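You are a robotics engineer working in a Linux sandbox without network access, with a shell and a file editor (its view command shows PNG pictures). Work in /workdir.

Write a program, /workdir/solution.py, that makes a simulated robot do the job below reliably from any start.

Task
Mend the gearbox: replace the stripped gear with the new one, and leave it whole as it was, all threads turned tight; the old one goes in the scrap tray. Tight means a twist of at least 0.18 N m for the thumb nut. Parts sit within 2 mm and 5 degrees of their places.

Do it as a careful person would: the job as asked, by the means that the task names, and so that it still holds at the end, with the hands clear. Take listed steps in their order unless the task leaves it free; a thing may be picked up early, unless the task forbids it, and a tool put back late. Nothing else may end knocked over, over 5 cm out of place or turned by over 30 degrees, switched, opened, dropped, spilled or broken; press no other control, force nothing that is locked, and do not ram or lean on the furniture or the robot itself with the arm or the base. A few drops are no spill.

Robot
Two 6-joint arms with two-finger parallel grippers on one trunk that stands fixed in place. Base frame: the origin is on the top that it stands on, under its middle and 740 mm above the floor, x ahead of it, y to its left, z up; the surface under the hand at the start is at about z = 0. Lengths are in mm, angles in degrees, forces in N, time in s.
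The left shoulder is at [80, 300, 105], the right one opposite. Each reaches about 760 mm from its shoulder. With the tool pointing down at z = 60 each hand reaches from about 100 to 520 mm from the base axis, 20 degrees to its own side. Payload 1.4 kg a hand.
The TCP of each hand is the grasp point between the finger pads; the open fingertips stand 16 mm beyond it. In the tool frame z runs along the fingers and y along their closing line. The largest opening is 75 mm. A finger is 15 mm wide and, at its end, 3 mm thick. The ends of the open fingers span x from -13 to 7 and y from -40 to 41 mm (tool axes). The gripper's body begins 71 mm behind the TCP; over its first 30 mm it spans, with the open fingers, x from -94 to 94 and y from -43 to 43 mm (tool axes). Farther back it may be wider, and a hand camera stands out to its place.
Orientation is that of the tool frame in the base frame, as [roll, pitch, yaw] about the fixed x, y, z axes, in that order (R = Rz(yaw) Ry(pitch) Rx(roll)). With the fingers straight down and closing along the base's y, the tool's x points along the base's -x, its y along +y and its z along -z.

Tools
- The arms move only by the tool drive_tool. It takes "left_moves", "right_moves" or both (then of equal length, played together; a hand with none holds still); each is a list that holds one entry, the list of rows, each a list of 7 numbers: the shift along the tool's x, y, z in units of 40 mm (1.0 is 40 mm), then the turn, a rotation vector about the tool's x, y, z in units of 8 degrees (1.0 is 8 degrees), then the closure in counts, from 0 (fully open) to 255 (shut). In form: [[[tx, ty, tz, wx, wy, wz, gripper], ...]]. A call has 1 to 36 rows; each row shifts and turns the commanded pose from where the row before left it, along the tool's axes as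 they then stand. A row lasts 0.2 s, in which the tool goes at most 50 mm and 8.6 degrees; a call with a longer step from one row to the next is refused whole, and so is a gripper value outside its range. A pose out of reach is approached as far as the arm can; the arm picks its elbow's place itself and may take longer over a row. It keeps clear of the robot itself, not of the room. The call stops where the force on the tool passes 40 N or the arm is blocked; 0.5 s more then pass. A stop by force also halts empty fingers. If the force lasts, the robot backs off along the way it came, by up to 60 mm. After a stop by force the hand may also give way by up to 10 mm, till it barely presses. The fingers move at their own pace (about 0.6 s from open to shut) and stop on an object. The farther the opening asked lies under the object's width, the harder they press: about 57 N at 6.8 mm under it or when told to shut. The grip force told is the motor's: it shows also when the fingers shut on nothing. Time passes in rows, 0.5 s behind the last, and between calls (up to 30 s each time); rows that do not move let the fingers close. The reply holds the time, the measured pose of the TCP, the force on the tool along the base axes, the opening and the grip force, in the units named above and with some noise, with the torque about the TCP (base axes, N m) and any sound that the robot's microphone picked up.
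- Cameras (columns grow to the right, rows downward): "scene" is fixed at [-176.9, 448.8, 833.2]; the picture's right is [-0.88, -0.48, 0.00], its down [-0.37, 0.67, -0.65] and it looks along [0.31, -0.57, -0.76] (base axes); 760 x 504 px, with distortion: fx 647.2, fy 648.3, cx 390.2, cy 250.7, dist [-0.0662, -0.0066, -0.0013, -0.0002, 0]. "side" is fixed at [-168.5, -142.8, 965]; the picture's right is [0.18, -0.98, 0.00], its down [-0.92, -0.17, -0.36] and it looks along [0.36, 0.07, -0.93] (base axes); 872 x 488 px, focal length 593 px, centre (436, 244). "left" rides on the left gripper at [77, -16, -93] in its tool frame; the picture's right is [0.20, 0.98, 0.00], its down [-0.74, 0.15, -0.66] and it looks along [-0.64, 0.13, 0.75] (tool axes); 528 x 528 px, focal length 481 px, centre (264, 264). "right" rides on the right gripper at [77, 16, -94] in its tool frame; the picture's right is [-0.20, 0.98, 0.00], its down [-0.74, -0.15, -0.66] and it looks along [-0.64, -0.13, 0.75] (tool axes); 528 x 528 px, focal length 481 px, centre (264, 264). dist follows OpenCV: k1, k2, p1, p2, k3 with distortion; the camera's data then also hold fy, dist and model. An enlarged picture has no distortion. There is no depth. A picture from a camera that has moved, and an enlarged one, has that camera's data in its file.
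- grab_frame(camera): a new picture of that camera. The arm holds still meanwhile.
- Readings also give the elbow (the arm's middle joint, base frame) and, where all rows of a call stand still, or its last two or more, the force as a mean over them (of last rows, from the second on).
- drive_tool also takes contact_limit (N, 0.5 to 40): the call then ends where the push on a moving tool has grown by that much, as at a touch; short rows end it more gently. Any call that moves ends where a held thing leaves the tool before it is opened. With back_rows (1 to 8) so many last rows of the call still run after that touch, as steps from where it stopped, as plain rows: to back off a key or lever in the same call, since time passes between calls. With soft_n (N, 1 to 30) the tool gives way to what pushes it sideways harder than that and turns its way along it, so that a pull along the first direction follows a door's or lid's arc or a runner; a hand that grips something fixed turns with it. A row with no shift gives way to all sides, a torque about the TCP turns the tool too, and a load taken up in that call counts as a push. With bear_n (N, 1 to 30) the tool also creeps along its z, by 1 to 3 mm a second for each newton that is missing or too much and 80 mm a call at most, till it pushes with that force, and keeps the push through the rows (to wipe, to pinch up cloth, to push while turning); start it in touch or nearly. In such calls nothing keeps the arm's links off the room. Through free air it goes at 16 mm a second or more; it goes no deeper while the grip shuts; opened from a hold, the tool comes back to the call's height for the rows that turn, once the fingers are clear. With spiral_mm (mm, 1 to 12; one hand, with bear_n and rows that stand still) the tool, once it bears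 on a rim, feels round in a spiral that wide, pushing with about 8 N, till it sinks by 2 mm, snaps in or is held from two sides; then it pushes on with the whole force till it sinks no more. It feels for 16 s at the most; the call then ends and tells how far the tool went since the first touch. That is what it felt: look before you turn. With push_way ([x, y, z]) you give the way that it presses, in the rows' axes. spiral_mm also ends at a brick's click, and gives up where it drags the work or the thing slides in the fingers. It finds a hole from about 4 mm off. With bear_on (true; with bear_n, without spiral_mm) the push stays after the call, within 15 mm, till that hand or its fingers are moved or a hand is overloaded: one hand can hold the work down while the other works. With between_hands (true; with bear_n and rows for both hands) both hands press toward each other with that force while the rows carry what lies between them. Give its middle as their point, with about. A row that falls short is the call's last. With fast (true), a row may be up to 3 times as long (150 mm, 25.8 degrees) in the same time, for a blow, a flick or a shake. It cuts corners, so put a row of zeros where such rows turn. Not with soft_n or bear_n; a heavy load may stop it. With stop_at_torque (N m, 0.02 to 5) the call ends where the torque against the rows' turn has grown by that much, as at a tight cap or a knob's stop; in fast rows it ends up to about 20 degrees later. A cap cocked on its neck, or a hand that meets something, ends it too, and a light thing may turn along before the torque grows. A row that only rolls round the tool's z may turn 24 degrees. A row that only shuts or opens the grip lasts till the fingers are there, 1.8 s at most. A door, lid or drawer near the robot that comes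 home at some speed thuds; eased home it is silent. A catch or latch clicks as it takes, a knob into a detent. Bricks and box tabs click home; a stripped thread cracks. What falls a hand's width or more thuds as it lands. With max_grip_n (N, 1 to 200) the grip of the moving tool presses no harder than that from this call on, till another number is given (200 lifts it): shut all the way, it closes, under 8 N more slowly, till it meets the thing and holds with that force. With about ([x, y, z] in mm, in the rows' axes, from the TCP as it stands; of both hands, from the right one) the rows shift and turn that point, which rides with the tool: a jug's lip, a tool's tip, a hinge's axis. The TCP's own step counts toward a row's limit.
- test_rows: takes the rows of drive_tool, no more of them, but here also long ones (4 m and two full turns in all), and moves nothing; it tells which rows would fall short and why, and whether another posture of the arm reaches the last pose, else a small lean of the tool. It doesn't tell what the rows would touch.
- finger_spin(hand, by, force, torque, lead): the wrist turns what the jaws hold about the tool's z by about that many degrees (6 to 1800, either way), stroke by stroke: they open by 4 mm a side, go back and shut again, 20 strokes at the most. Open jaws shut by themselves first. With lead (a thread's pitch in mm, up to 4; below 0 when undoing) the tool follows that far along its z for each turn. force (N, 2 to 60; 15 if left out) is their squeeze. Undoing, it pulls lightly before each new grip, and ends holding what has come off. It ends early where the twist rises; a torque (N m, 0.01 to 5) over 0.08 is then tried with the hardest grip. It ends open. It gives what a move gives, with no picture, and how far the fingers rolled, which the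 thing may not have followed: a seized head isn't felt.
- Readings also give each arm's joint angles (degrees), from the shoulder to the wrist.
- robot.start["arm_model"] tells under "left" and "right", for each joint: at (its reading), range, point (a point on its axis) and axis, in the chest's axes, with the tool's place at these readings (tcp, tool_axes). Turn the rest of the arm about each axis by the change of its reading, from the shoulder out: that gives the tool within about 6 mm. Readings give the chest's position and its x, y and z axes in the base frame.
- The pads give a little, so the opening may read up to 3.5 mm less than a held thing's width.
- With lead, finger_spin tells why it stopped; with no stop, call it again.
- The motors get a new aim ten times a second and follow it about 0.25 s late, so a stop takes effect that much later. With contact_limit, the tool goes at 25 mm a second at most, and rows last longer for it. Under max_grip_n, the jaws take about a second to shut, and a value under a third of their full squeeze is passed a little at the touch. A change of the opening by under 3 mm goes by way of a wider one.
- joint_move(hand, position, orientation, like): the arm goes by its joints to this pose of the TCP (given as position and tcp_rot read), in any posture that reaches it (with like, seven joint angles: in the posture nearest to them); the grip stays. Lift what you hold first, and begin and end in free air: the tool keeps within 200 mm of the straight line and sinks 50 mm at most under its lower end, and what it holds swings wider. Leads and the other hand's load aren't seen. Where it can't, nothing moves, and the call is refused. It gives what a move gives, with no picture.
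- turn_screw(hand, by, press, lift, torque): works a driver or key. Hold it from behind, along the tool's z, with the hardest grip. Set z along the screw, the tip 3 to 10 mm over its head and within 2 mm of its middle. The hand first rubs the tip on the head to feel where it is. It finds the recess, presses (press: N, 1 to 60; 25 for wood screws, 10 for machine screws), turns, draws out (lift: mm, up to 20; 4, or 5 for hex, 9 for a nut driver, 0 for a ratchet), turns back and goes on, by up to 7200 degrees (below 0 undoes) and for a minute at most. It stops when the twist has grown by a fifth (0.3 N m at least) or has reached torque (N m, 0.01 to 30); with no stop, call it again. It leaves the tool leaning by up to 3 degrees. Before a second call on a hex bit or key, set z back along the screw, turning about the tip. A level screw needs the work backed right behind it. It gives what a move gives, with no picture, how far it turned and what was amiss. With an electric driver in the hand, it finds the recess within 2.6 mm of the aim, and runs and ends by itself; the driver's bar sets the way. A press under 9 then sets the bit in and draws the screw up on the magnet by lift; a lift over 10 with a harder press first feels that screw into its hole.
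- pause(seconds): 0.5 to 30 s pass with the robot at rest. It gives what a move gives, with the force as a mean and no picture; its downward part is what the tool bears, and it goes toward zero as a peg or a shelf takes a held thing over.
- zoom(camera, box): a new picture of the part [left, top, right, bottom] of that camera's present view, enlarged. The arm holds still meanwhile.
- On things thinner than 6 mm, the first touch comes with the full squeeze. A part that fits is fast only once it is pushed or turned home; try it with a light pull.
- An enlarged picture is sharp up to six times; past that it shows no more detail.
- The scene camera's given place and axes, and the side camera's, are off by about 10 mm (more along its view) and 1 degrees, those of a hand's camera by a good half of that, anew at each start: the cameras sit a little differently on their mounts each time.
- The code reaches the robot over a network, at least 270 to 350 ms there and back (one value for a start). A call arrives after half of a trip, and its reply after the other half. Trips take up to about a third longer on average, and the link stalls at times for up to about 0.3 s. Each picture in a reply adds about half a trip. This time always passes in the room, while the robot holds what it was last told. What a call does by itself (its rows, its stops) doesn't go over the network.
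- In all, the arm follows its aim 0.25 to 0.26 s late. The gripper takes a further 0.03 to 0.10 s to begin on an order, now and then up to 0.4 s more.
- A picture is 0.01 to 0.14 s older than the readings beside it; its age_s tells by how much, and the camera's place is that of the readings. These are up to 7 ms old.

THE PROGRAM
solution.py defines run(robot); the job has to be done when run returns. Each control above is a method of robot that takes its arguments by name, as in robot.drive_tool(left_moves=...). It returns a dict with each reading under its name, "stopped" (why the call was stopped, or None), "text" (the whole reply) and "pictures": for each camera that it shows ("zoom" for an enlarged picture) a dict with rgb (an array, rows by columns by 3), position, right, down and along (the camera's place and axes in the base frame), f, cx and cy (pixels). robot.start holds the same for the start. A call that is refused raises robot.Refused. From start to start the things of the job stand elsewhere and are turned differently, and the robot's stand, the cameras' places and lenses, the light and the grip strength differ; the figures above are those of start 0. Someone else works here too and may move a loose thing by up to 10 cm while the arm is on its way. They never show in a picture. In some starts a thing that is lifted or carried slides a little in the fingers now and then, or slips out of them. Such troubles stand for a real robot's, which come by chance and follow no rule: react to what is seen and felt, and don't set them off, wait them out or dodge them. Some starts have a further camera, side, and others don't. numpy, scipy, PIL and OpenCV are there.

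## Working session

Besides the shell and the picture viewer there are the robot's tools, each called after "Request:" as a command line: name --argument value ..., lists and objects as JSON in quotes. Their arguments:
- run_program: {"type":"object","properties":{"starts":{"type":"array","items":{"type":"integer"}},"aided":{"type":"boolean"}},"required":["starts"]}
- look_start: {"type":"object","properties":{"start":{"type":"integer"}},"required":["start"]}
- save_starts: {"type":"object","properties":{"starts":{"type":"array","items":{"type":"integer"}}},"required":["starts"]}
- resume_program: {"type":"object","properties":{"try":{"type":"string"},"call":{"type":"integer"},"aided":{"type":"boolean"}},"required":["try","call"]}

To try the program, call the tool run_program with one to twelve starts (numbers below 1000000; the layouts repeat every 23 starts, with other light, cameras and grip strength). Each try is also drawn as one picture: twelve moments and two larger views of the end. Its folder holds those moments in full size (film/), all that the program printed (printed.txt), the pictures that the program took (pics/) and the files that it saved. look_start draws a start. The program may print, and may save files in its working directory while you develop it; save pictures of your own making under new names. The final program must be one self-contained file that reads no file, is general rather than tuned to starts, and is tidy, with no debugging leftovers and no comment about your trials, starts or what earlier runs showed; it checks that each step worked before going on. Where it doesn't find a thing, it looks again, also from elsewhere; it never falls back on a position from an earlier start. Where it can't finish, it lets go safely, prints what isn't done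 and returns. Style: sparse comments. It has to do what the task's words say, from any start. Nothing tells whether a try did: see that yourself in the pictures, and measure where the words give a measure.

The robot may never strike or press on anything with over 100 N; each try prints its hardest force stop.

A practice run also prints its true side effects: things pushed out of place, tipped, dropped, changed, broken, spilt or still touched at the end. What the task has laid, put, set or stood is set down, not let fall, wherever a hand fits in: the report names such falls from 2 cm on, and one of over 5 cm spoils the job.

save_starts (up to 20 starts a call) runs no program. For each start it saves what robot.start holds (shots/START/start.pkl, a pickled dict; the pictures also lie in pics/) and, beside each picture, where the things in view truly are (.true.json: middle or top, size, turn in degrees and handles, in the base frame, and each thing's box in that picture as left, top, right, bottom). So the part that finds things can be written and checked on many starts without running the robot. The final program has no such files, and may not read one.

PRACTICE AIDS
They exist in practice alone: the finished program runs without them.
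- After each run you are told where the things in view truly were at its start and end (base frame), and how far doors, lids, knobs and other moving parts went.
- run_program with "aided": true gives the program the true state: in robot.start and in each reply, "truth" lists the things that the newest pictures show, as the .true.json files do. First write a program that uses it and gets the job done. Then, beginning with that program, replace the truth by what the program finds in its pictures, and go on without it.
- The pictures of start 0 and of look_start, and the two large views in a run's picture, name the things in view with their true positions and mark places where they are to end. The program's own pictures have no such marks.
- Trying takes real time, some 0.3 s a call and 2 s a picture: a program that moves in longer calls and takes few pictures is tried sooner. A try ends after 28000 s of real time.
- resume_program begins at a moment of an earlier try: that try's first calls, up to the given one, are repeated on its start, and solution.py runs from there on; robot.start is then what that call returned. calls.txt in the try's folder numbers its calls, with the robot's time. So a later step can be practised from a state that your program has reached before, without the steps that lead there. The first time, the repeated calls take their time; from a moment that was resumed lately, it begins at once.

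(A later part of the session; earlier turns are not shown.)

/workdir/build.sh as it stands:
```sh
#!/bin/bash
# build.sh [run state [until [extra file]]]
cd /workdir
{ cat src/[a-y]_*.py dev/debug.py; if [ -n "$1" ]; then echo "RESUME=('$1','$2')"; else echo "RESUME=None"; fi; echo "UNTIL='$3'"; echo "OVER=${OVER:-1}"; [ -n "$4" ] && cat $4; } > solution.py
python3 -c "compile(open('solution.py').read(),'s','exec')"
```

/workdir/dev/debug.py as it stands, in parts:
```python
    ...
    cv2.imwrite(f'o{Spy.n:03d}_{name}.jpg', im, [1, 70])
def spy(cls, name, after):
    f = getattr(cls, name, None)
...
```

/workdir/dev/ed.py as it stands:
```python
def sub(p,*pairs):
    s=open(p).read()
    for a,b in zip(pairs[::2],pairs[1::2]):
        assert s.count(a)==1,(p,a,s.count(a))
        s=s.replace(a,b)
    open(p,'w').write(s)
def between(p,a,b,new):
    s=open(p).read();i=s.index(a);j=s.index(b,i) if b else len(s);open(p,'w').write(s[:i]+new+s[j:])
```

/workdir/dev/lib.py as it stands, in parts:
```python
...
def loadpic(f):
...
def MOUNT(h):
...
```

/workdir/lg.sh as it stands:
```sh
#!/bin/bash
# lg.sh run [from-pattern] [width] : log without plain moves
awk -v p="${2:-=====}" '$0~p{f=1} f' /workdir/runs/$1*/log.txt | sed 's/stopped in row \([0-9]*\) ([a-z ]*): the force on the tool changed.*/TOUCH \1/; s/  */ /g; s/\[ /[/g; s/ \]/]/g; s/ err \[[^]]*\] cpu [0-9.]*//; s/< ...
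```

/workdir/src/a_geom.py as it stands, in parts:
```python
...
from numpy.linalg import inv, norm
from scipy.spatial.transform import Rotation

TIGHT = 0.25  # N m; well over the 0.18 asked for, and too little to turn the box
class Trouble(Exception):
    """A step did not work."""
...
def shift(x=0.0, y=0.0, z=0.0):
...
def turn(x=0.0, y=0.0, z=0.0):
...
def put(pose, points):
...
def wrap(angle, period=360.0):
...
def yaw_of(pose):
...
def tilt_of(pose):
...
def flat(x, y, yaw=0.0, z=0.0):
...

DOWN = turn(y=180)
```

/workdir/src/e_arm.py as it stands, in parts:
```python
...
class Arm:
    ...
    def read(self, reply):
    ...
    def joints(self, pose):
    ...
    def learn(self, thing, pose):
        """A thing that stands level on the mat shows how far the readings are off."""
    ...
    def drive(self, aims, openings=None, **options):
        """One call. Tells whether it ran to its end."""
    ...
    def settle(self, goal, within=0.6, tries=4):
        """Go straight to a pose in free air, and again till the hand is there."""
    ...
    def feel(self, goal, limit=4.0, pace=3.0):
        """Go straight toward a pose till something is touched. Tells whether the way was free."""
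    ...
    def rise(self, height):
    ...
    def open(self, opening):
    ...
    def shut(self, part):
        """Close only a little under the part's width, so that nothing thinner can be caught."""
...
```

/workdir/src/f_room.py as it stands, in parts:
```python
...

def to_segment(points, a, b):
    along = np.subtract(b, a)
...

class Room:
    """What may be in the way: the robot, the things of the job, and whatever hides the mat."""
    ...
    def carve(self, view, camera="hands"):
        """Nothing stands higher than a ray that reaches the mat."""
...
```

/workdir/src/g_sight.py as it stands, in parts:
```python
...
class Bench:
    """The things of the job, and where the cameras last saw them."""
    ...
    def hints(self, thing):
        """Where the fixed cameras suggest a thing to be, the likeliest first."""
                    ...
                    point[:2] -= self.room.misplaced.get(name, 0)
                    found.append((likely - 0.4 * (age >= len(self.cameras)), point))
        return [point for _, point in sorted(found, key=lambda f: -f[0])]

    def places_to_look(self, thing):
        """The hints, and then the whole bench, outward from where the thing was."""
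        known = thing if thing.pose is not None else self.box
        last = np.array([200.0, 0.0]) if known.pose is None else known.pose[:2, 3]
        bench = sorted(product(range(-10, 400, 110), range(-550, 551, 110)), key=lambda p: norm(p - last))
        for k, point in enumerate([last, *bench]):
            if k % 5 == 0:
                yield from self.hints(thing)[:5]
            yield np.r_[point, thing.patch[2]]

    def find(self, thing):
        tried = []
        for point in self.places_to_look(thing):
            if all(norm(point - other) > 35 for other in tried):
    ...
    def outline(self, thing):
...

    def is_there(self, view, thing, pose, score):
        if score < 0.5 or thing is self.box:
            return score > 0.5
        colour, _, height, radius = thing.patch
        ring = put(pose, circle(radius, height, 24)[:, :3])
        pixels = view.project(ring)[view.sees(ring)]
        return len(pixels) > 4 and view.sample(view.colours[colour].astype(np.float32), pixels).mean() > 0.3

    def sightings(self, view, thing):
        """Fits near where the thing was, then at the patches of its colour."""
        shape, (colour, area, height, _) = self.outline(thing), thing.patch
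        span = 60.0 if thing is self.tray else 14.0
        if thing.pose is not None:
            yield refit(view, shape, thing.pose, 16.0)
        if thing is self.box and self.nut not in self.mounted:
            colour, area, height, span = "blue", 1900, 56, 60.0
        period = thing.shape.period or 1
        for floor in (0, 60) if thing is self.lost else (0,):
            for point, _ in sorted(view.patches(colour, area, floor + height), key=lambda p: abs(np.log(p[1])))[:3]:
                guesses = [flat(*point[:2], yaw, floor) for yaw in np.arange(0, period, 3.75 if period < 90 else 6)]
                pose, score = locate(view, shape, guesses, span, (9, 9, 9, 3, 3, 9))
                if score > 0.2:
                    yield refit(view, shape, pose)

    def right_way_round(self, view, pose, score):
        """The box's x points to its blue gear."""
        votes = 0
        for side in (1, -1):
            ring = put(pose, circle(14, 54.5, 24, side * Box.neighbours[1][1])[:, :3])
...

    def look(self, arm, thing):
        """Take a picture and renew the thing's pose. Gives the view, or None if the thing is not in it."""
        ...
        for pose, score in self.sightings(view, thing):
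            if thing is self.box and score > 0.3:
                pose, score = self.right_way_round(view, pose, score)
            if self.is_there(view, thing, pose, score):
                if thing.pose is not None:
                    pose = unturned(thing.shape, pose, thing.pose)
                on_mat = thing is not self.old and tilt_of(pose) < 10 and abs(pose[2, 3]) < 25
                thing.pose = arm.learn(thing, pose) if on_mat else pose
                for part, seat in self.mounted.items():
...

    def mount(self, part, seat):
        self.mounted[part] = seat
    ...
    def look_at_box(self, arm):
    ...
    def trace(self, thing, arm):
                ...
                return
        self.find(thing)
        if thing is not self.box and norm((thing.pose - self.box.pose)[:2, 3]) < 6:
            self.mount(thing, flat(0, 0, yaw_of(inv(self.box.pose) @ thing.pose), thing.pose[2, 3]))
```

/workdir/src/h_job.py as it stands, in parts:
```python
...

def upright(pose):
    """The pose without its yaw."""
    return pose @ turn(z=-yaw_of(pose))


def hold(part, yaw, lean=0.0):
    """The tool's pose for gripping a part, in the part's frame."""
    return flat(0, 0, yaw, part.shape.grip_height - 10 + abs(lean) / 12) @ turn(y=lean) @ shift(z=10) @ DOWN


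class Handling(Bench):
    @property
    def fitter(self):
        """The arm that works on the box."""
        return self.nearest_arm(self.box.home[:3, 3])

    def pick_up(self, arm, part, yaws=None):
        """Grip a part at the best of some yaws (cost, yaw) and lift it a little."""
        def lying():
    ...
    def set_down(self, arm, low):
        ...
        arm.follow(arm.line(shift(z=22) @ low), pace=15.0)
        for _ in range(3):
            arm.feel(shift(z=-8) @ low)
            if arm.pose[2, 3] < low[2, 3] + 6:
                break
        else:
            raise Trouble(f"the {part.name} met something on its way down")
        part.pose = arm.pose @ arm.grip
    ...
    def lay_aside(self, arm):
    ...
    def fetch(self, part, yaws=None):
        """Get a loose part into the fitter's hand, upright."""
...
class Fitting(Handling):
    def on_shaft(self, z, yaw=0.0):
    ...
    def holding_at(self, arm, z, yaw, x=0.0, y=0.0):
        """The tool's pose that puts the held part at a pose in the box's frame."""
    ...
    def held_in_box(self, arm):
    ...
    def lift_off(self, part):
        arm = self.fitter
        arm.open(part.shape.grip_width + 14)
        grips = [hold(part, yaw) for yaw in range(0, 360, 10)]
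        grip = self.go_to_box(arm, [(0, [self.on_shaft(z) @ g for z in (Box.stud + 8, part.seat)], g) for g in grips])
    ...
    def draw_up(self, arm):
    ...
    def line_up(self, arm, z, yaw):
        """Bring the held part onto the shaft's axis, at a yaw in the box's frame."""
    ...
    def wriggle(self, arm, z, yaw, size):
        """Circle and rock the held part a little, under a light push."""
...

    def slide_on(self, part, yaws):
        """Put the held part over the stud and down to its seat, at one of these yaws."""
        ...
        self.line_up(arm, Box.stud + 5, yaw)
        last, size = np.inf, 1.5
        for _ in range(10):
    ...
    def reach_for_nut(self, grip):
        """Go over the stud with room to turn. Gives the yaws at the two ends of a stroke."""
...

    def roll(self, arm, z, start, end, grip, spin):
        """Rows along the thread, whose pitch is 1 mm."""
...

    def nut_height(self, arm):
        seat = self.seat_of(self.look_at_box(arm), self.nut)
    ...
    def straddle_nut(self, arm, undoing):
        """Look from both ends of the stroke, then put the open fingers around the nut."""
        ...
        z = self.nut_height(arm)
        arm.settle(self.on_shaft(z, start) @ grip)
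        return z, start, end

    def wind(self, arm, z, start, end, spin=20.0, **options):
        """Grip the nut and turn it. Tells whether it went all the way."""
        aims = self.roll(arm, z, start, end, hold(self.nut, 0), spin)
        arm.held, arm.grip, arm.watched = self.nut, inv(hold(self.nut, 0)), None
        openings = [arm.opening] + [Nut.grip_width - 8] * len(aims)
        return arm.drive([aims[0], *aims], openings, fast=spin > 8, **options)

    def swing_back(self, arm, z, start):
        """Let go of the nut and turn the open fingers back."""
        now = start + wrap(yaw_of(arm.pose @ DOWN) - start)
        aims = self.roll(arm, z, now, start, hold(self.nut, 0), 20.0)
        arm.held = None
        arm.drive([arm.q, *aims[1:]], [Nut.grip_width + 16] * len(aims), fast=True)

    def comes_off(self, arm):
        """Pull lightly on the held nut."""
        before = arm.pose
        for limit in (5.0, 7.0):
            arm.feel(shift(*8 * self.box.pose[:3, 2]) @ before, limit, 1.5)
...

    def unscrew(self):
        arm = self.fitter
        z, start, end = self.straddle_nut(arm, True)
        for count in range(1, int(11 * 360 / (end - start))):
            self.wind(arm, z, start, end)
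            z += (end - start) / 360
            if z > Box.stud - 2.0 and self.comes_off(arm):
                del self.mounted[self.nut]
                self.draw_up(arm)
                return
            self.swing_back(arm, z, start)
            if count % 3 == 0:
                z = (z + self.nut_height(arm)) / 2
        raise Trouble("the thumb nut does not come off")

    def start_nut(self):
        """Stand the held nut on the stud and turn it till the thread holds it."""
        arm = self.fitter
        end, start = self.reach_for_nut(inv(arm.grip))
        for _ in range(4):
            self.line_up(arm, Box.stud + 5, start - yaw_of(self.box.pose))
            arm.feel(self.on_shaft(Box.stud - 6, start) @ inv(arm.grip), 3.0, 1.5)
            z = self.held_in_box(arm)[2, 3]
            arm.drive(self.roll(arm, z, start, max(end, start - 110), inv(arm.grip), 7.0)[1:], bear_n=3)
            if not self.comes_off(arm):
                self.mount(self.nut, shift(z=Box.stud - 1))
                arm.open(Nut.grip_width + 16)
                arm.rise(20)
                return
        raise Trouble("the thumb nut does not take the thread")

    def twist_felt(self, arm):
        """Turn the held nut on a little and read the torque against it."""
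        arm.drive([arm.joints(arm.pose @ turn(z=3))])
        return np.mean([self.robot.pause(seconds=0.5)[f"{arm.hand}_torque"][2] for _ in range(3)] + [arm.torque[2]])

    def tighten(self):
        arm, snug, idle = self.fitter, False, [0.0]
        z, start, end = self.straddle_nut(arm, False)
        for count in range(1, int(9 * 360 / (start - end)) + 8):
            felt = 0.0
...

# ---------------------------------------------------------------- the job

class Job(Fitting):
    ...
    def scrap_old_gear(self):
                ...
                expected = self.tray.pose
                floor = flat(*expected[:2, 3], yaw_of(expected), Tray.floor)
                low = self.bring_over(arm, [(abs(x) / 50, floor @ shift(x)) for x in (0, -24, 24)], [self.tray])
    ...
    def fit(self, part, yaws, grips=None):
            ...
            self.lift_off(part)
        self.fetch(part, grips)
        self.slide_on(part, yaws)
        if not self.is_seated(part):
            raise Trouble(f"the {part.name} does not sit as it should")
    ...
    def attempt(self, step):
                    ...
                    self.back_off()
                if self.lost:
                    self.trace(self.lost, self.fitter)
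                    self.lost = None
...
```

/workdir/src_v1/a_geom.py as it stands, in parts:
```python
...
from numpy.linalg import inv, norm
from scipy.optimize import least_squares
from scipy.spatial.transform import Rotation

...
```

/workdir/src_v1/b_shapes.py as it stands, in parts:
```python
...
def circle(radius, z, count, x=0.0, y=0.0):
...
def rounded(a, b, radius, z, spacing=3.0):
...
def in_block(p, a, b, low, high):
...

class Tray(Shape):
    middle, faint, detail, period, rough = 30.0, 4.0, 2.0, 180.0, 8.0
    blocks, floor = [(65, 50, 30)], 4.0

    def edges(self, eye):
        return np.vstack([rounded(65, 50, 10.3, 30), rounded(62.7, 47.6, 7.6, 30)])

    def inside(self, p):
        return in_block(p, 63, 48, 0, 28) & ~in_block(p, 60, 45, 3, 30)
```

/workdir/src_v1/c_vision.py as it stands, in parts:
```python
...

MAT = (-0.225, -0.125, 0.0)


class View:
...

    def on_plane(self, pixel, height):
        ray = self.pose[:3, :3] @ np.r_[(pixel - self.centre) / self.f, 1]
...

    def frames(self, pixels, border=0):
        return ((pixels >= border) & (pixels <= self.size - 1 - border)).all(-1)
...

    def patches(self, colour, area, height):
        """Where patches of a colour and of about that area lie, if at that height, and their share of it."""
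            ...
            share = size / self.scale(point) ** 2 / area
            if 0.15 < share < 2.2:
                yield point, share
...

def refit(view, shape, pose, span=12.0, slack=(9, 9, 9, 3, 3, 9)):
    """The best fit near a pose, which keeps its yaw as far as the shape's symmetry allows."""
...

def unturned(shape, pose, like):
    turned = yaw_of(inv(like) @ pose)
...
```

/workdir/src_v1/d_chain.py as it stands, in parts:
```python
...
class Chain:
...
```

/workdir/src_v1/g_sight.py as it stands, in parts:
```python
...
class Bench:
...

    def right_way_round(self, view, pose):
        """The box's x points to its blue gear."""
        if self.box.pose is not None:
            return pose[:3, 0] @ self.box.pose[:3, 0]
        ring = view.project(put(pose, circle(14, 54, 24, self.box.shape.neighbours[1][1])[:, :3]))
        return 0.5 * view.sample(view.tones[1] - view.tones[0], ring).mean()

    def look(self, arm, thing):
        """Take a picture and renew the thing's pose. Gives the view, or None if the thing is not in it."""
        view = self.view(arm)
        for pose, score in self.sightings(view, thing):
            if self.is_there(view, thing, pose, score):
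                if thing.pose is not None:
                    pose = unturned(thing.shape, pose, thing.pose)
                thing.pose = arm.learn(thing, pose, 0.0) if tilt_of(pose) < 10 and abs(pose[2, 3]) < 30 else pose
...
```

```bash
cd /workdir && grep -c -i "crack" runs/018_start4/log.txt; ./lg.sh 018_start1 "^.155 " 210 | grep -v "r settle\|settled" | sed -n 1,26p | cut -c1-150;  ./lg.sh 018_start1 "^.205 " 210 | grep -v "r settle\|settled" | sed -n 1,34p | cut -c1-150; python3 - <<'EOF'
import cv2,glob,numpy as np
fs=sorted(glob.glob('/workdir/runs/018_start1/o*_tray.jpg'))[:3];print(fs)
h=cv2.imread('/workdir/runs/018_start1/heights.png');h=cv2.applyColorMap(cv2.resize(h,(800,500),interpolation=0),cv2.COLORMAP_JET)
cv2.imwrite('/workdir/v/a.png',np.hstack([cv2.resize(cv2.imread(f),(500,500),interpolation=cv2.INTER_AREA) for f in fs[:2]]+[h[:,100:700]]))
EOF
```

```text
0
[155 266] grip stripped gear [-0.6 -0.3 -26.6 0.4 -0.1 -170.5]
[155 266] ranked r 35 [0.8 0.8 0.8 0.9] [78. 48. 48. 78. 90. -69.] cpu 0.0
[158 270] r approach<go<bring_over 12 p [204.3 154.1 77.4] F [0.3 0.8 -0.1] Tz 0.02 w 16.5 44.0
[159 270] grip stripped gear [-0.7 -0.2 -26.3 0.6 -0.1 -170.4]
[159 270] look r scrap tray [211.2 155.7 2.7 1.3 -3. 90.] 0.52
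[160 273] r set_down<scrap_old_gear<attempt 2 p [204.5 157.4 50.8] F [0.7 2.5 1.2] Tz 0.02 w 16.5 43.4
[161 275] r feel<set_down<scrap_old_gear 10 contact_limit=4.0 p [203.3 158.6 37.] F [-0.9 -1.6 0.1] Tz 0.01 w 16.5 43.7 TOUCH 7
[162 276] r feel<set_down<scrap_old_gear 6 contact_limit=4.0 p [203.5 158.5 36.7] F [0.6 -1.4 0.1] Tz -0.02 w 16.5 43.6 TOUCH 2
[163 278] r feel<set_down<scrap_old_gear 6 contact_limit=4.0 p [203.6 158.6 36.2] F [-0.2 -1.8 -0.8] Tz 0.0 w 16.5 43.6 TOUCH 2
[163 278] TROUBLE Trouble the stripped gear met something on its way down set_down<scrap_old_gear<attempt
[164 279] r rise<back_off<attempt 2 p [202.5 159.2 57.6] F [-0.1 -1.9 -0.7] Tz 0.04 w 16.5 43.8
[164 279] ranked r 34 [0.8 0.8 0.9 0.9] [67. 44. 56. 78. 90. 104.] cpu 0.0
[167 286] r approach<go<bring_over 26 p [208.4 154.5 76.8] F [-1.1 -2.3 -0.5] Tz -0.01 w 16.5 43.3
[168 286] grip stripped gear [-0.7 -0.3 -26.5 0.4 0. -170.6]
[168 286] look r scrap tray [214. 183.1 3.9 0.3 -1.2 90.] 0.87
[168 286] ranked r 29 [0.9 1. 1.1 1.2] [68. 48. 49. 77. 90. 105.] cpu 0.0
[171 289] r approach<go<bring_over 1 p [213.5 179. 74.3] F [0.9 1.5 -0.2] Tz 0.02 w 16.5 43.2
[172 289] grip stripped gear [-0.7 -0.3 -26.3 0.3 -0.1 -170.6]
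[172 289] look r scrap tray [212.8 182.5 3.3 0. -1.3 90.] 0.83
[173 291] r set_down<scrap_old_gear<attempt 2 p [211.8 182.3 54.1] F [0.8 -1.5 -0.3] Tz 0.04 w 16.5 44.1
[174 293] r feel<set_down<scrap_old_gear 11 contact_limit=4.0 p [211.4 182.3 36.2] F [-0.6 -1.2 -1.2] Tz -0.04 w 16.5 42.9 TOUCH 9
[175 295] r open<set_down<scrap_old_gear<attempt 1 p [211.5 182.1 35.3] F [-0.1 0.6 2.1] Tz 0.0 w 34.4 0.1
[176 296] r rise<set_down<scrap_old_gear 3 p [211.7 181. 69.] F [0.4 1.8 0.3] Tz -0.01 w 34.4 0.0
[177 296] look r stripped gear [215.1 184.4 8.3 0.3 -0.7 149.7] 0.8
[177 296] ===== fit_new_gear call 177 real 423
[179 296] hints new gear [136. -151.] [135. -148.] [136. -149.] [136. -149.] [137. -151.] [137. -151.]
[207 328] grip new gear [-0.1 -0.3 -26.3 0.2 0.2 -80.2]
[207 328] look r gearbox [313.6 -163.5 0. 0. 0. -90.4] 0.88 sits [-0.3 -1.1 96.2 0.1 0.1 134.9]
[211 335] r feel<slide_on<fit 19 contact_limit=5.0 p [312.1 -162. 104.8] F [0.4 -0.1 0.8] Tz -0.01 w 16.1 37.2 TOUCH 8
[212 335] grip new gear [-0.1 -0.3 -26.3 0.2 0.2 -80.2]
[212 335] look r gearbox [313.7 -163.7 -0. -0.1 0.1 -90.4] 0.88 sits [0.3 -1.3 79.8 0.1 0. 135.]
[216 342] r feel<slide_on<fit 14 contact_limit=5.0 p [313.7 -161.6 70.4] F [-0.2 -0.8 0.1] Tz -0.03 w 16.1 37.3 TOUCH 14
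[217 342] grip new gear [0.1 -0.3 -26.4 -0.3 0.1 -80.2]
[217 342] look r gearbox [313.4 -163.5 -0. -0.1 0. -90.5] 0.85 sits [-0.6 -0.2 45.4 0.5 0.5 135.1]
[218 344] r open<slide_on<fit<fit_new_gear 1 p [313.5 -162.2 70.4] F [0.2 0. 0.9] Tz -0.02 w 32.1 0.0
[219 346] r slide_on<fit<fit_new_gear 4 p [311.6 -161.5 119.4] F [-1. -1.3 -0.2] Tz -0.01 w 32.1 0.1
[220 346] look r gearbox [313.1 -163. -0. 0.1 0. -90.3] 0.86
[220 346] seat new gear [-0.2 -0. 45.5 0. 0.1 -0.1] 0.84
[220 346] ===== fit_cover call 220 real 488
[221 348] r open<pick_up<fetch<fit 1 p [312.3 -161.9 120.1] F [0. 0.9 0.9] Tz -0.01 w 46.0 0.0
[221 348] ranked r 42 [0.3 0.5 0.5 0.9] [-36. -5. 125. 59. 90. 70.] cpu 0.0
[224 356] r approach<go<pick_up 31 p [264.6 -399.4 57.] F [-0.5 -0.9 0.6] Tz 0.0 w 46.0 0.1
[225 356] look r cover [268.3 -400.3 -1.2 0.6 0.8 -88.9] 0.89
[227 357] look r cover [268.9 -399.3 -0.4 0.4 0.5 -89.] 0.87
[231 363] r shut<pick_up<fetch<fit 2 p [265.4 -397.3 19.2] F [1. -1.9 3.9] Tz 0.0 w 24.9 53.7
[232 364] r rise<pick_up<fetch 2 p [266.5 -398.3 37.8] F [-0.3 0.2 -1.7] Tz -0.03 w 24.9 53.4
[233 364] grip cover [0.3 -0.1 -21.7 -0.8 0.1 20.6]
[233 364] ranked r 0 [] cpu 0.0
[233 364] TROUBLE OutOfReach the right hand finds no way there approach<go<go_to_box<slide_on<fit<fit_cover
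[234 366] r rise<back_off<attempt 2 p [268.4 -398.6 58.4] F [-0.1 -0.7 -1.4] Tz -0.02 w 24.9 53.5
[234 366] ranked r 0 [] cpu 0.0
[234 366] TROUBLE OutOfReach the right hand finds no way there approach<go<go_to_box<slide_on<fit<fit_cover
[234 366] ranked r 0 [] cpu 0.0
[234 366] TROUBLE OutOfReach the right hand finds no way there approach<go<go_to_box<slide_on<fit<fit_cover
[234 366] ranked r 0 [] cpu 0.0
[234 366] TROUBLE OutOfReach the right hand finds no way there approach<go<go_to_box<slide_on<fit<fit_cover
[234 366] ranked r 0 [] cpu 0.0
[234 366] TROUBLE OutOfReach the right hand finds no way there approach<go<go_to_box<slide_on<fit<fit_cover
[234 366] ranked r 0 [] cpu 0.0
[234 366] TROUBLE OutOfReach the right hand finds no way there approach<go<go_to_box<slide_on<fit<fit_cover
['/workdir/runs/018_start1/o137_tray.jpg', '/workdir/runs/018_start1/o159_tray.jpg', '/workdir/runs/018_start1/o168_tray.jpg']
```

View /workdir/v/a.png

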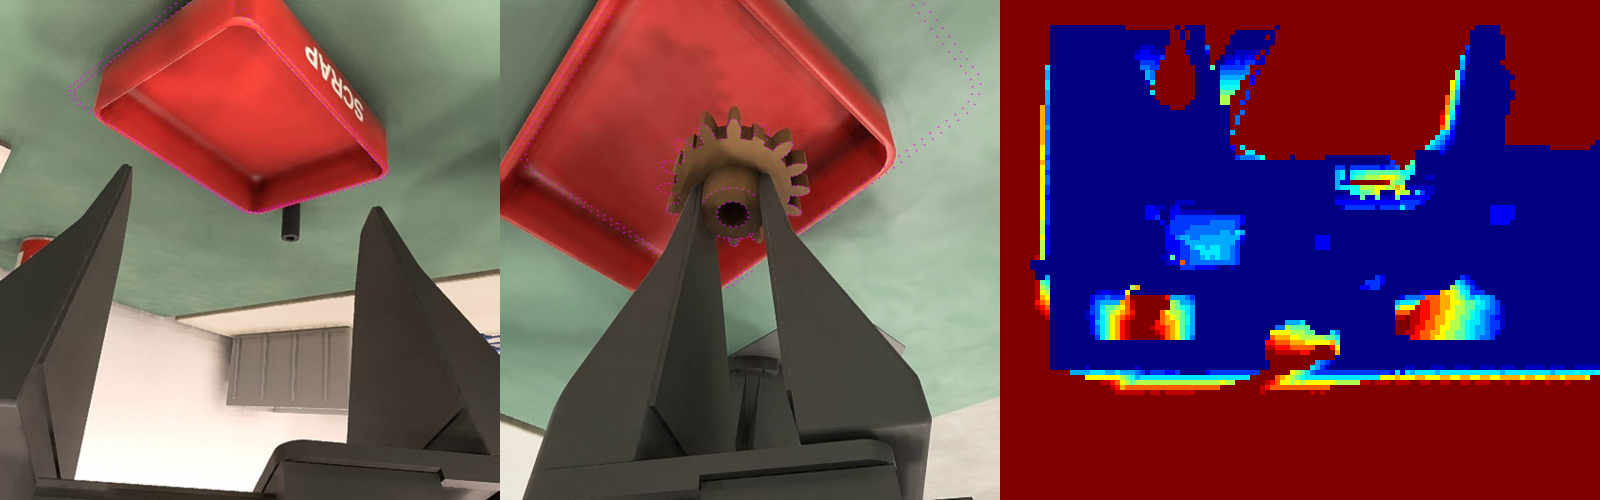

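```bash
cd /workdir && ls runs | tr '\n' ' '; cat > dev/m20.py <<'EOF'
exec(open('/workdir/dev/lib.py').read())
import re
for run in sorted(glob.glob('runs/0*_start*')):
    s=int(run.split('start')[1])
    if run[5:8] in('016','017'): continue
    T={t['name']:t for t in truth(s%23)};b=T['wrist gearbox'];B=flat(*b['centre'][:2],b['yaw'])
    fs=sorted(glob.glob(run+'/pics/*_right.png')+glob.glob(run+'/pics/*_left.png'));n=0;out=[]
    for f in fs:
        v=View(loadpic(f));c=put(B,(0,0,70))
        if not v.frames(v.project(c),80) or not 1.5<v.scale(c)<4: continue
        sh=Group(Box(),(Gear(16),shift(z=46)),(Cover(),shift(z=68)),(Nut(),shift(z=84)))
        h='right' if 'right' in f else 'left';v.blockers=[(Fingers(w),v.pose@inv(MOUNT(h))) for w in (48,60,75)]
        pose,sc=locate(v,sh,[B@turn(z=y) for y in (-4,0,4)],25,(9,9,9,3,3,9));pose,sc=refit(v,sh,pose)
        if sc<.55: continue
        _,sc2=snap(v,sh,pose@turn(z=180),pose@turn(z=180),(9,9,9,3,3,9))
        o=[]
        for side in (1,-1):
            ring=put(pose,np.vstack([circle(r,54.5,24,side*45.5) for r in (13,20)])[:,:3])
            seen=v.sees(ring,[(sh,pose@turn(z=90-90*side))]);bl=v.sample(v.tones[1]-v.tones[0],v.project(ring))[seen]
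            o.append(f'{np.median(bl):.2f}({len(bl)})' if len(bl) else '-')
        out.append(f'{sc:.2f}/{sc2:.2f} '+' '.join(o));n+=1
        if n>=3: break
    if out: print(run[5:],' | '.join(out))
EOF
timeout 500 python3 dev/m20.py
```

```text
003_start19 004_start9 005_start9 006_start9 007_start9 008_start9 009_start9 010_start9 011_start101 011_start124 011_start147 011_start32 011_start55 011_start78 012_start22 013_start22 014_start1 015_start1 015_start3 015_start4 016_start1 017_start1 018_start1 018_start3 018_start4 004_start9 0.87/0.83 0.35(12) 0.14(34) | 0.86/0.81 0.34(24) 0.13(17) | 0.82/0.77 0.28(22) 0.13(22)
006_start9 0.88/0.83 0.38(43) 0.14(44) | 0.85/0.80 0.35(37) 0.13(38) | 0.84/0.80 0.31(18) 0.13(25)
007_start9 0.86/0.80 0.37(43) 0.13(43) | 0.84/0.79 0.37(43) 0.13(37) | 0.82/0.78 0.37(43) 0.13(30)
008_start9 0.86/0.82 0.38(43) 0.14(43) | 0.84/0.79 0.38(42) 0.14(40) | 0.83/0.78 0.38(42) 0.13(33)
009_start9 0.75/0.70 0.38(43) 0.14(43) | 0.82/0.77 0.38(43) 0.14(44) | 0.76/0.70 0.38(42) 0.14(42)
010_start9 0.77/0.71 0.38(42) 0.14(43) | 0.63/0.57 0.39(43) 0.12(43) | 0.67/0.61 0.91(43) 0.01(43)
011_start101 0.89/0.83 0.36(42) 0.14(40) | 0.85/0.79 0.35(44) 0.13(41) | 0.84/0.78 0.38(42) 0.12(42)
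011_start124 0.84/0.79 0.35(40) 0.14(38) | 0.83/0.77 0.34(44) 0.13(42) | 0.82/0.76 0.37(43) 0.13(42)
011_start147 0.85/0.79 0.34(42) 0.15(44) | 0.83/0.78 0.34(43) 0.13(40) | 0.83/0.77 0.37(42) 0.13(42)
011_start32 0.88/0.82 0.35(42) 0.12(35) | 0.84/0.78 0.36(44) 0.14(43) | 0.84/0.77 0.38(43) 0.13(43)
011_start55 0.88/0.82 0.35(40) 0.14(33) | 0.86/0.80 0.34(43) 0.14(43) | 0.86/0.80 0.38(42) 0.14(43)
011_start78 0.83/0.77 0.38(40) 0.14(36) | 0.80/0.75 0.37(44) 0.14(43) | 0.84/0.78 0.39(42) 0.14(43)
014_start1 0.81/0.76 0.23(39) 0.12(37) | 0.85/0.79 0.32(42) 0.15(44) | 0.82/0.76 0.30(24) 0.14(26)
015_start1 0.81/0.76 0.22(39) 0.12(37) | 0.81/0.75 0.30(44) 0.15(43) | 0.76/0.71 0.28(20) 0.16(21)
015_start3 0.83/0.81 0.30(11) 0.11(23) | 0.80/0.77 0.23(22) 0.12(39) | 0.81/0.76 0.28(24) 0.14(31)
015_start4 0.82/0.78 0.26(42) 0.14(40) | 0.84/0.78 0.34(43) 0.16(43) | 0.81/0.76 0.27(29) 0.11(27)
018_start1 0.83/0.79 0.30(42) 0.12(39) | 0.79/0.73 0.28(38) 0.13(38) | 0.79/0.74 0.27(21) 0.17(22)
018_start3 0.84/0.80 0.33(25) 0.13(42)
018_start4 0.84/0.80 0.37(37) 0.13(24) | 0.84/0.78 0.34(43) 0.16(44) | 0.81/0.76 0.28(27) 0.12(28)
```

```bash
cd /workdir && python3 - <<'EOF'
exec(open('dev/ed.py').read())
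g='src/g_sight.py'
sub('src/b_shapes.py',"rounded(62.7, 47.6, 7.6, 30)])","rounded(62.7, 47.6, 7.6, 30, 6), rounded(65, 50, 10.3, 0.5)])",
"in_block(p, 63, 48, 0, 28) & ~in_block(p, 60, 45, 3, 30)","in_block(p, 62, 47, 0, 29)")
between(g,'    def right_way_round','    def look(','''    def right_way_round(self, view, pose):
        """The box's x points to its blue gear. Once a part has been taken off, that is settled."""
        def merit(fit):
            ring = put(fit[0], circle(16, 54.5, 36, Box.neighbours[1][1])[:, :3])
            pixels = view.project(ring[view.sees(ring, [(shape, fit[0])])])
            blueness = np.median(view.sample(view.tones[1] - view.tones[0], pixels)) if len(pixels) > 5 else 0.2
            return fit[1] + 0.3 * np.clip(blueness, 0.1, 0.4)

        shape, ways = self.outline(self.box), [pose, pose @ turn(z=180)]
        if self.cover.taken_at is not None:
            return max(ways, key=lambda way: way[:3, 0] @ self.box.pose[:3, 0])
        return max((snap(view, shape, way, way, LOOSE) for way in ways), key=merit)[0]

''')
sub(g,'''            if thing is self.box and score > 0.3:
                pose, score = self.right_way_round(view, pose, score)
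            if self.is_there(view, thing, pose, score):
                if thing.pose is not None:
''','''            if self.is_there(view, thing, pose, score):
                if thing is self.box:
                    pose = self.right_way_round(view, pose)
                elif thing.pose is not None:
''',"span, (9, 9, 9, 3, 3, 9))","span, LOOSE)")
sub('src/c_vision.py',"slack=(9, 9, 9, 3, 3, 9)","slack=LOOSE","MAT = (-0.225, -0.125, 0.0)\n","MAT = (-0.225, -0.125, 0.0)\nLOOSE = (9, 9, 9, 3, 3, 9)\n",
"            if 0.15 < share < 2.2:","            if 0.15 < share < 2.2 and self.scale(point) > finest:","def patches(self, colour, area, height):","def patches(self, colour, area, height, finest=0.0):")
sub(g,"sorted(view.patches(colour, area, floor + height), key=lambda p: abs(np.log(p[1])))[:3]:","sorted(view.patches(colour, area, floor + height, 1.1), key=lambda p: abs(np.log(p[1])))[:3]:")
between(g,'    def is_there','    def sightings','''    def is_there(self, view, thing, pose, score):
        """A fit counts if it is good, near enough, and has the thing's colour where it should."""
        if score < 0.5 or view.scale(pose[:3, 3]) < 1.15:
            return False
        if thing is self.box or (thing is self.cover and self.nut in self.mounted):
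            return True
        colour, _, height, radius = thing.patch
        ring = put(pose, (rounded(60, 45, 8, 28) if thing is self.tray else circle(radius, height, 24))[:, :3])
        pixels = view.project(ring)[view.sees(ring)]
        share = view.sample(view.colours[colour].astype(np.float32), pixels).mean() if len(pixels) > 4 else 0
        return share > (0.88 if thing is self.tray else 0.3)

''')
between(g,'    def look(','    def mount(','''    def best_sighting(self, view, thing):
        best, top = None, 0.0
        for pose, score in self.sightings(view, thing):
            if score > top and self.is_there(view, thing, pose, score):
                best, top = pose, score
            if top > 0.68:
                break
        return best

    def look(self, arm, thing):
        """Take a picture and renew the thing's pose. Gives the view, or None if the thing is not in it."""
        view = self.view(arm)
        pose = self.best_sighting(view, thing)
        if pose is None:
            return None
        if thing is self.box:
            pose = self.right_way_round(view, pose)
        elif thing.pose is not None:
            pose = unturned(thing.shape, pose, thing.pose)
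        on_mat = thing is not self.old and tilt_of(pose) < 10 and abs(pose[2, 3]) < 25
        thing.pose = arm.learn(thing, pose) if on_mat else pose
        for part, seat in self.mounted.items():
            self.mount(part, seat)
        relearnt = thing.pose @ inv(pose)
        view.pose, view.blockers = relearnt @ view.pose, [(s, relearnt @ p) for s, p in view.blockers]
        if arm.held is not self.cover:
            self.room.carve(view)
        return view

''')
between(g,'    def places_to_look','    def find(','''    def places_to_look(self, thing):
        """Where the thing was, the hints, and then the whole bench."""
        known = thing if thing.pose is not None else self.box
        last = np.array([200.0, 0.0]) if known.pose is None else known.pose[:2, 3]
        bench = sorted(product(range(-10, 400, 110), range(-550, 551, 110)), key=lambda p: norm(p - last))
        if thing.pose is not None:
            yield np.r_[last, thing.patch[2]]
        for k, point in enumerate([last, *bench]):
            if k % 5 == 0:
                yield from self.hints(thing)[:4]
            yield np.r_[point, thing.patch[2]]

''')
sub(g,"""                    found.append((likely - 0.4 * (age >= len(self.cameras)), point))""",
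"""                    strayed = 0 if thing.pose is None else norm(point[:2] - thing.pose[:2, 3])
                    found.append((likely - 0.4 * (age >= len(self.cameras)) - strayed / 400, point))""",
"""                return
        self.find(thing)
""","""                return
        thing.pose = flat(*thing.pose[:2, 3], yaw_of(thing.pose))
        self.find(thing)
""")
j='src/h_job.py'
sub(j,"yaw_of(expected), Tray.floor)","yaw_of(expected), expected[2, 3] + Tray.floor)",
"low[2, 3] + 6:","low[2, 3] + 7:","shift(z=-8) @ low","shift(z=-10) @ low")
between(j,"        last, size = np.inf","        arm.open(part.shape.grip_width + 14)\n        self.mount","""        self.lower(arm, part.seat, yaw)
""")
sub(j,'''    def slide_on(self''','''    def lower(self, arm, seat, yaw):
        """Work the held part down the shaft to a height."""
        last, size = np.inf, 1.5
        for _ in range(9):
            arm.feel(self.holding_at(arm, seat - 4, yaw), 4.5)
            self.look_at_box(arm)
            z = self.held_in_box(arm)[2, 3]
            if z < seat + 1.0:
                return
            size = 1.5 if z < last - 1.5 else min(size + 0.7, 3.6)
            self.wriggle(arm, z, yaw, size)
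            last = z
        raise Trouble(f"the {arm.held.name} does not go down to its seat")

    def slide_on(self''')
between(j,"    def roll(self","    def nut_height","")
between(j,"        arm.settle(self.on_shaft(z, start) @ grip)\n","    def comes_off",'''        arm.settle(self.on_shaft(z, start) @ grip)
        arm.shut(self.nut)
        return z, start, end

    def turn_nut(self, arm, angle, spin=20.0, **options):
        """Turn the held nut along its thread, whose pitch is 1 mm. Tells whether it went all the way."""
        yaws = np.linspace(0, angle, int(np.ceil(abs(angle) / spin)) + 1)[1:]
        axis = shift(*(arm.pose @ arm.grip)[:3, 3])
        aims = [arm.joints(axis @ flat(0, 0, yaw, yaw / 360) @ inv(axis) @ arm.pose) for yaw in yaws]
        arm.watched = None
        return arm.drive(aims, fast=spin > 8, **options)

    def regrip(self, arm, z, start):
        """Let go of the nut, turn the open fingers back and grip it again."""
        grip, back = hold(self.nut, 0), wrap(start - yaw_of(arm.pose @ DOWN))
        yaws = np.linspace(start - back, start, int(abs(back) / 20) + 2)[1:]
        aims = [arm.q, *(arm.joints(self.on_shaft(z, yaw) @ grip) for yaw in yaws)]
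        arm.drive([*aims, aims[-1]], [Nut.grip_width + 16] * len(aims) + [Nut.grip_width - 8.5], fast=True)
        arm.grip = inv(grip)

''')
between(j,"    def unscrew(self","# ---------------------------------------------------------------- the job",'''    def unscrew(self):
        arm = self.fitter
        z, start, end = self.straddle_nut(arm, True)
        for count in range(1, int(11 * 360 / (end - start))):
            self.turn_nut(arm, end - start)
            z += (end - start) / 360
            if z > Box.stud - 2.0 and self.comes_off(arm):
                del self.mounted[self.nut]
                self.draw_up(arm)
                return
            self.regrip(arm, z, start)
            if count % 3 == 0:
                z = (z + self.nut_height(arm)) / 2
        raise Trouble("the thumb nut does not come off")

    def start_nut(self):
        """Stand the held nut on the stud and turn it till the thread holds it."""
        arm = self.fitter
        end, start = self.reach_for_nut(inv(arm.grip))
        for attempt in range(4):
            yaw = start - yaw_of(self.box.pose)
            self.line_up(arm, Box.stud + 4, yaw)
            arm.feel(self.holding_at(arm, Box.stud - 6, yaw), 3.0, 1.5)
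            if attempt:
                self.wriggle(arm, self.held_in_box(arm)[2, 3], yaw, 1 + 0.6 * attempt)
            self.turn_nut(arm, max(end - start, -100), 7.0, bear_n=3)
            if not self.comes_off(arm):
                self.mount(self.nut, shift(z=Box.stud - 1))
                arm.open(Nut.grip_width + 16)
                arm.rise(20)
                return
        raise Trouble("the thumb nut does not take the thread")

    def twist_felt(self, arm):
        """Turn the held nut on a little and read the torque against it."""
        self.turn_nut(arm, -4, 4.0)
        return np.mean([self.robot.pause(seconds=0.5)[f"{arm.hand}_torque"][2] for _ in range(3)] + [arm.torque[2]])

    def tighten(self):
        """Quick strokes till the nut is snug, then short slow ones till the twist is felt."""
        arm, snug, idle = self.fitter, False, [0.0]
        z, start, end = self.straddle_nut(arm, False)
        for count in range(1, int(9 * 360 / (start - end)) + 8):
            if snug:
                self.turn_nut(arm, -30, 3.0, stop_at_torque=TIGHT + 0.07)
                felt = self.twist_felt(arm) - max(np.median(idle), 0)
                if felt > TIGHT and self.nut_height(arm) < self.nut.seat + 1.2:
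                    arm.open(Nut.grip_width + 16)
                    arm.rise(22)
                    return
                snug = felt > 0.08
            elif self.turn_nut(arm, end - start, 20.0 if z > self.nut.seat + 1 else 7.5, stop_at_torque=0.16):
                idle.append(arm.torque[2])
                z = max(z - (start - end) / 360, self.nut.seat)
            else:
                snug = True
            self.regrip(arm, z, start)
            if count % 3 == 0:
                z = (z + self.nut_height(arm)) / 2
        raise Trouble("the thumb nut does not get tight")


''')
sub(j,'''        self.fetch(part, grips)
        self.slide_on(part, yaws)
''','''        self.fetch(part, grips)
        self.slide_on(part, yaws)
''','''                if self.lost:
''','''                if isinstance(trouble, OutOfReach) and self.fitter.held:
                    self.lay_aside(self.fitter)
                if self.lost:
''')
EOF
cat > dev/m21.py <<'EOF'
exec(open('/workdir/dev/lib.py').read())
class R: pass
r=R();r.start=start(1);b=Bench(r);ims=[]
for run in sorted(glob.glob('runs/01[58]_start*')):
    s=int(run.split('start')[1]);T={t['name']:t for t in truth(s%23)};c=np.array(T['scrap tray']['centre'],float)
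    for f in sorted(glob.glob(run+'/pics/*_right.png')+glob.glob(run+'/pics/*_left.png')):
        v=View(loadpic(f))
        if not v.frames(v.project(c),60) or not 1.5<v.scale(c) or '/000_' in f or int(f.split('/')[-1][:3])<20: continue
        h='right' if 'right' in f else 'left';v.blockers=[(Fingers(w),v.pose@inv(MOUNT(h))) for w in (18,75)]
        b.tray.pose=None
        S=list(b.sightings(v,b.tray));print(f[5:],[(p[:3,3].round(),round(sc,2),b.is_there(v,b.tray,p,sc)) for p,sc in S])
EOF
python3 dev/m21.py | sed 's/array//g; s/np\.float64//g; s/np\.//g'
```

```text
015_start1/pics/115_left.png [(([211., 174.,  -7.]), (0.79), True_)]
015_start1/pics/139_right.png [(([214., 191.,   4.]), (0.73), False_)]
015_start1/pics/143_right.png [(([217., 190.,   4.]), (0.76), True_)]
015_start1/pics/149_right.png [(([215., 190.,   4.]), (0.72), True_)]
015_start3/pics/114_left.png [(([229., 383.,   0.]), (0.86), True_)]
015_start3/pics/135_left.png [(([210., 390.,   3.]), (0.71), False_)]
015_start3/pics/140_left.png [(([208., 392.,   2.]), (0.68), True_)]
015_start4/pics/119_left.png [(([219., 193.,   1.]), (0.85), True_)]
015_start4/pics/142_right.png [(([184., 186.,   9.]), (0.63), True_)]
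015_start4/pics/148_right.png [(([239., 179., -11.]), (0.48), False)]
015_start4/pics/153_right.png [(([248., 178.,  -9.]), (0.53), False_)]
018_start1/pics/149_left.png [(([211., 175., -29.]), (0.59), False_)]
018_start1/pics/166_left.png [(([205., 166.,  -5.]), (0.58), True_)]
018_start1/pics/190_right.png [(([231., 174.,   1.]), (0.68), True_)]
018_start1/pics/200_right.png [(([203., 181.,   1.]), (0.83), True_)]
018_start1/pics/204_right.png [(([203., 183.,   2.]), (0.85), True_)]
018_start1/pics/210_right.png [(([204., 183.,   2.]), (0.83), True_)]
018_start4/pics/122_left.png [(([210., 192.,   3.]), (0.87), True_)]
018_start4/pics/144_right.png [(([190., 185.,  -1.]), (0.62), False_)]
018_start4/pics/150_right.png [(([192., 185.,  -3.]), (0.61), False_)]
```

```bash
cd /workdir && python3 - <<'EOF'
exec(open('dev/ed.py').read())
g='src/g_sight.py';c='src/c_vision.py'
between('src/b_shapes.py',"class Tray","",'''class Tray(Shape):
    period, blocks, floor = 180.0, [(65, 50, 30)], 4.0


''')
sub('src/a_geom.py',"from scipy.spatial","from scipy.optimize import least_squares\nfrom scipy.spatial",
"DOWN = turn(y=180)\n",'''def upright(pose):
    """The pose without its yaw."""
    return pose @ turn(z=-yaw_of(pose))


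def to_segment(points, a, b):
    along = np.subtract(b, a)
    share = np.clip((points - a) @ along / (along @ along), 0, 1)
    return norm(points - a - share[:, None] * along, axis=1)


def to_block(points, pose, a, b, top):
    over = abs(put(inv(pose), points)) - (a, b, top)
    return norm(np.maximum(over, 0), axis=-1) + np.minimum(over.max(-1), 0)


DOWN = turn(y=180)
''')
between('src/f_room.py',"def to_segment","class Room","")
between('src/h_job.py',"def upright","def hold","")
between(c,"    def on_plane","    def frames",'''    def on_plane(self, pixels, height):
        rays = np.insert((pixels - self.centre) / self.f, 2, 1, axis=-1) @ self.pose[:3, :3].T
        return self.pose[:3, 3] + rays * (height - self.pose[2, 3]) / np.minimum(rays[..., 2:], -1e-3)

''')
sub(c,"def unturned(",'''def silhouette(view, shape, colour, guess):
    """Fit a block that stands on the mat to the pixels of its colour. Gives the pose and how well they agree."""
    a, b, top = shape.blocks[0]
    start, pixels = np.r_[guess[:2, 3], yaw_of(guess)], np.indices(view.size // 8).reshape(2, -1).T * 8
    rays = np.array([view.on_plane(pixels, z) * (1, 1, 0) for z in (0, top / 2, top)])
    near = norm(rays[1, :, :2] - start[:2], axis=1) < 2.5 * a
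    own, mat = (view.colours[name][pixels[near, 1], pixels[near, 0]] for name in (colour, "mat"))

    def outside(place):
        return to_block(rays[:, near], flat(*place), a - 10, b - 10, 999).min(0) - 10

    def misfit(place):
        return np.r_[np.maximum(outside(place) * (1.0 * own - mat), 0), 0.03 * (place - start)]

    place = least_squares(misfit, start, loss="cauchy", f_scale=6.0, max_nfev=25).x
    inside = outside(place) < 0
    agreed = (own & inside).sum()
    enough = min(1.0, agreed * (8 / view.scale(np.r_[place[:2], top])) ** 2 / (a * b))
    return flat(*place), enough * (agreed / (own.sum() + (mat & inside).sum() + 1)) ** 4


def unturned(''')
sub(g,'''        if thing is self.box or (thing is self.cover and self.nut in self.mounted):''','''        if thing in (self.box, self.tray) or (thing is self.cover and self.nut in self.mounted):''',
'''(rounded(60, 45, 8, 28) if thing is self.tray else circle(radius, height, 24))[:, :3]''','circle(radius, height, 24)[:, :3]',
'''        share = view.sample(view.colours[colour].astype(np.float32), pixels).mean() if len(pixels) > 4 else 0
        return share > (0.88 if thing is self.tray else 0.3)
''','''        return len(pixels) > 4 and view.sample(view.colours[colour].astype(np.float32), pixels).mean() > 0.3
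''',"on_mat = thing is not self.old and","on_mat = thing not in (self.old, self.tray) and")
between(g,"    def sightings","    def right_way",'''    def sightings(self, view, thing):
        """Fits near where the thing was, then at the patches of its colour."""
        shape, (colour, area, height, _), span = self.outline(thing), thing.patch, 14.0
        if thing.pose is not None:
            yield silhouette(view, shape, colour, thing.pose) if thing is self.tray else refit(view, shape, thing.pose, 16.0)
        if thing is self.box and self.nut not in self.mounted:
            colour, area, height, span = ("black", 650, 80, 14.0) if self.cover in self.mounted else ("blue", 1900, 56, 60.0)
        period = thing.shape.period or 1
        for floor in (0, 60) if thing is self.lost else (0,):
            patches = sorted(view.patches(colour, area, floor + height, 1.1), key=lambda p: abs(np.log(p[1])))
            for (x, y, _), _ in patches[:3]:
                if thing is self.tray:
                    yield max((silhouette(view, shape, colour, flat(x, y, yaw)) for yaw in (0, 60, 120)), key=lambda f: f[1])
                    continue
                guesses = [flat(x, y, yaw, floor) for yaw in np.arange(0, period, 3.75 if period < 90 else 6)]
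                pose, score = locate(view, shape, guesses, span, LOOSE)
                if score > 0.2:
                    yield refit(view, shape, pose)

''')
sub('dev/debug.py',"def spy(cls","Tray.edges = lambda s, eye: rounded(65, 50, 10, 30)\nTray.inside = lambda s, p: p[..., 0] > 1e9\ndef spy(cls")
EOF
time python3 dev/m21.py | sed 's/array//g; s/np\.float64//g; s/np\.//g'
```

```text
015_start1/pics/115_left.png [(([211., 170.,   0.]), (0.88), True)]
015_start1/pics/139_right.png [(([210., 191.,   0.]), (0.89), True)]
015_start1/pics/143_right.png [(([216., 190.,   0.]), (0.84), True)]
015_start1/pics/149_right.png [(([214., 190.,   0.]), (0.84), True)]
015_start3/pics/114_left.png [(([228., 383.,   0.]), (0.95), True)]
015_start3/pics/135_left.png [(([208., 394.,   0.]), (0.99), True)]
015_start3/pics/140_left.png [(([207., 394.,   0.]), (0.99), True)]
015_start4/pics/119_left.png [(([221., 192.,   0.]), (0.95), True)]
015_start4/pics/142_right.png [(([209., 174.,   0.]), (0.62), True)]
015_start4/pics/148_right.png [(([213., 178.,   0.]), (0.71), True)]
015_start4/pics/153_right.png [(([212., 179.,   0.]), (0.72), True)]
018_start1/pics/149_left.png [(([214., 185.,   0.]), (0.84), True)]
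018_start1/pics/166_left.png [(([203., 169.,   0.]), (0.66), True)]
018_start1/pics/190_right.png [(([216., 189.,   0.]), (0.9), True)]
018_start1/pics/200_right.png [(([204., 181.,   0.]), (0.98), True)]
018_start1/pics/204_right.png [(([203., 182.,   0.]), (0.94), True)]
018_start1/pics/210_right.png [(([205., 182.,   0.]), (0.94), True)]
018_start4/pics/122_left.png [(([210., 193.,   0.]), (0.93), True)]
018_start4/pics/144_right.png [(([208., 173.,   0.]), (0.65), True)]
018_start4/pics/150_right.png [(([209., 173.,   0.]), (0.61), True)]
real	0m6.413s
user	0m6.174s
sys	0m0.198s
```

```bash
cd /workdir && python3 - <<'EOF'
exec(open('dev/ed.py').read())
sub('src/c_vision.py',"+ 1)) ** 4\n","+ 1)) ** 3\n")
j='src/h_job.py'
between(j,"        for _ in range(3):\n            arm.feel(shift(z=-10)","            raise Trouble(f\"the {part.name} met",'''        for _ in range(4):
            before = arm.pose[2, 3]
            arm.feel(shift(z=-10) @ low)
            if not low[2, 3] + 3 < arm.pose[2, 3] < before - 1:
                break
        if arm.pose[2, 3] > low[2, 3] + 12:
''')
sub(j,"expected[2, 3] + Tray.floor","Tray.floor")
EOF
cat > sm.sh <<'EOF'
#!/bin/bash
# sm.sh NNN : summary of a batch
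for d in /workdir/runs/$1*; do echo "== $(basename $d): $(grep -h '=====' $d/log.txt | sed 's/^\[\([0-9]*\) \([0-9]*\)\] ===== \([a-z_]*\).*/\3@\1/' | tr '\n' ' ')"; grep -h "TROUBLE\|GAVE\|CRASH\|NOT SEEN\|crack\|thud" $d/log.txt | sed 's/<attempt.*//; s/<run<.*//; s/ err \[.*//' | cut -c1-140 | head -${2:-8}; echo "   $(grep -h 'TWIST\|WRIGGLE' $d/log.txt | awk '{print substr($3,1,1) $4}' | tr '\n' ' ')"; done
EOF
chmod +x sm.sh; ./build.sh
```

```text
(no output)
```

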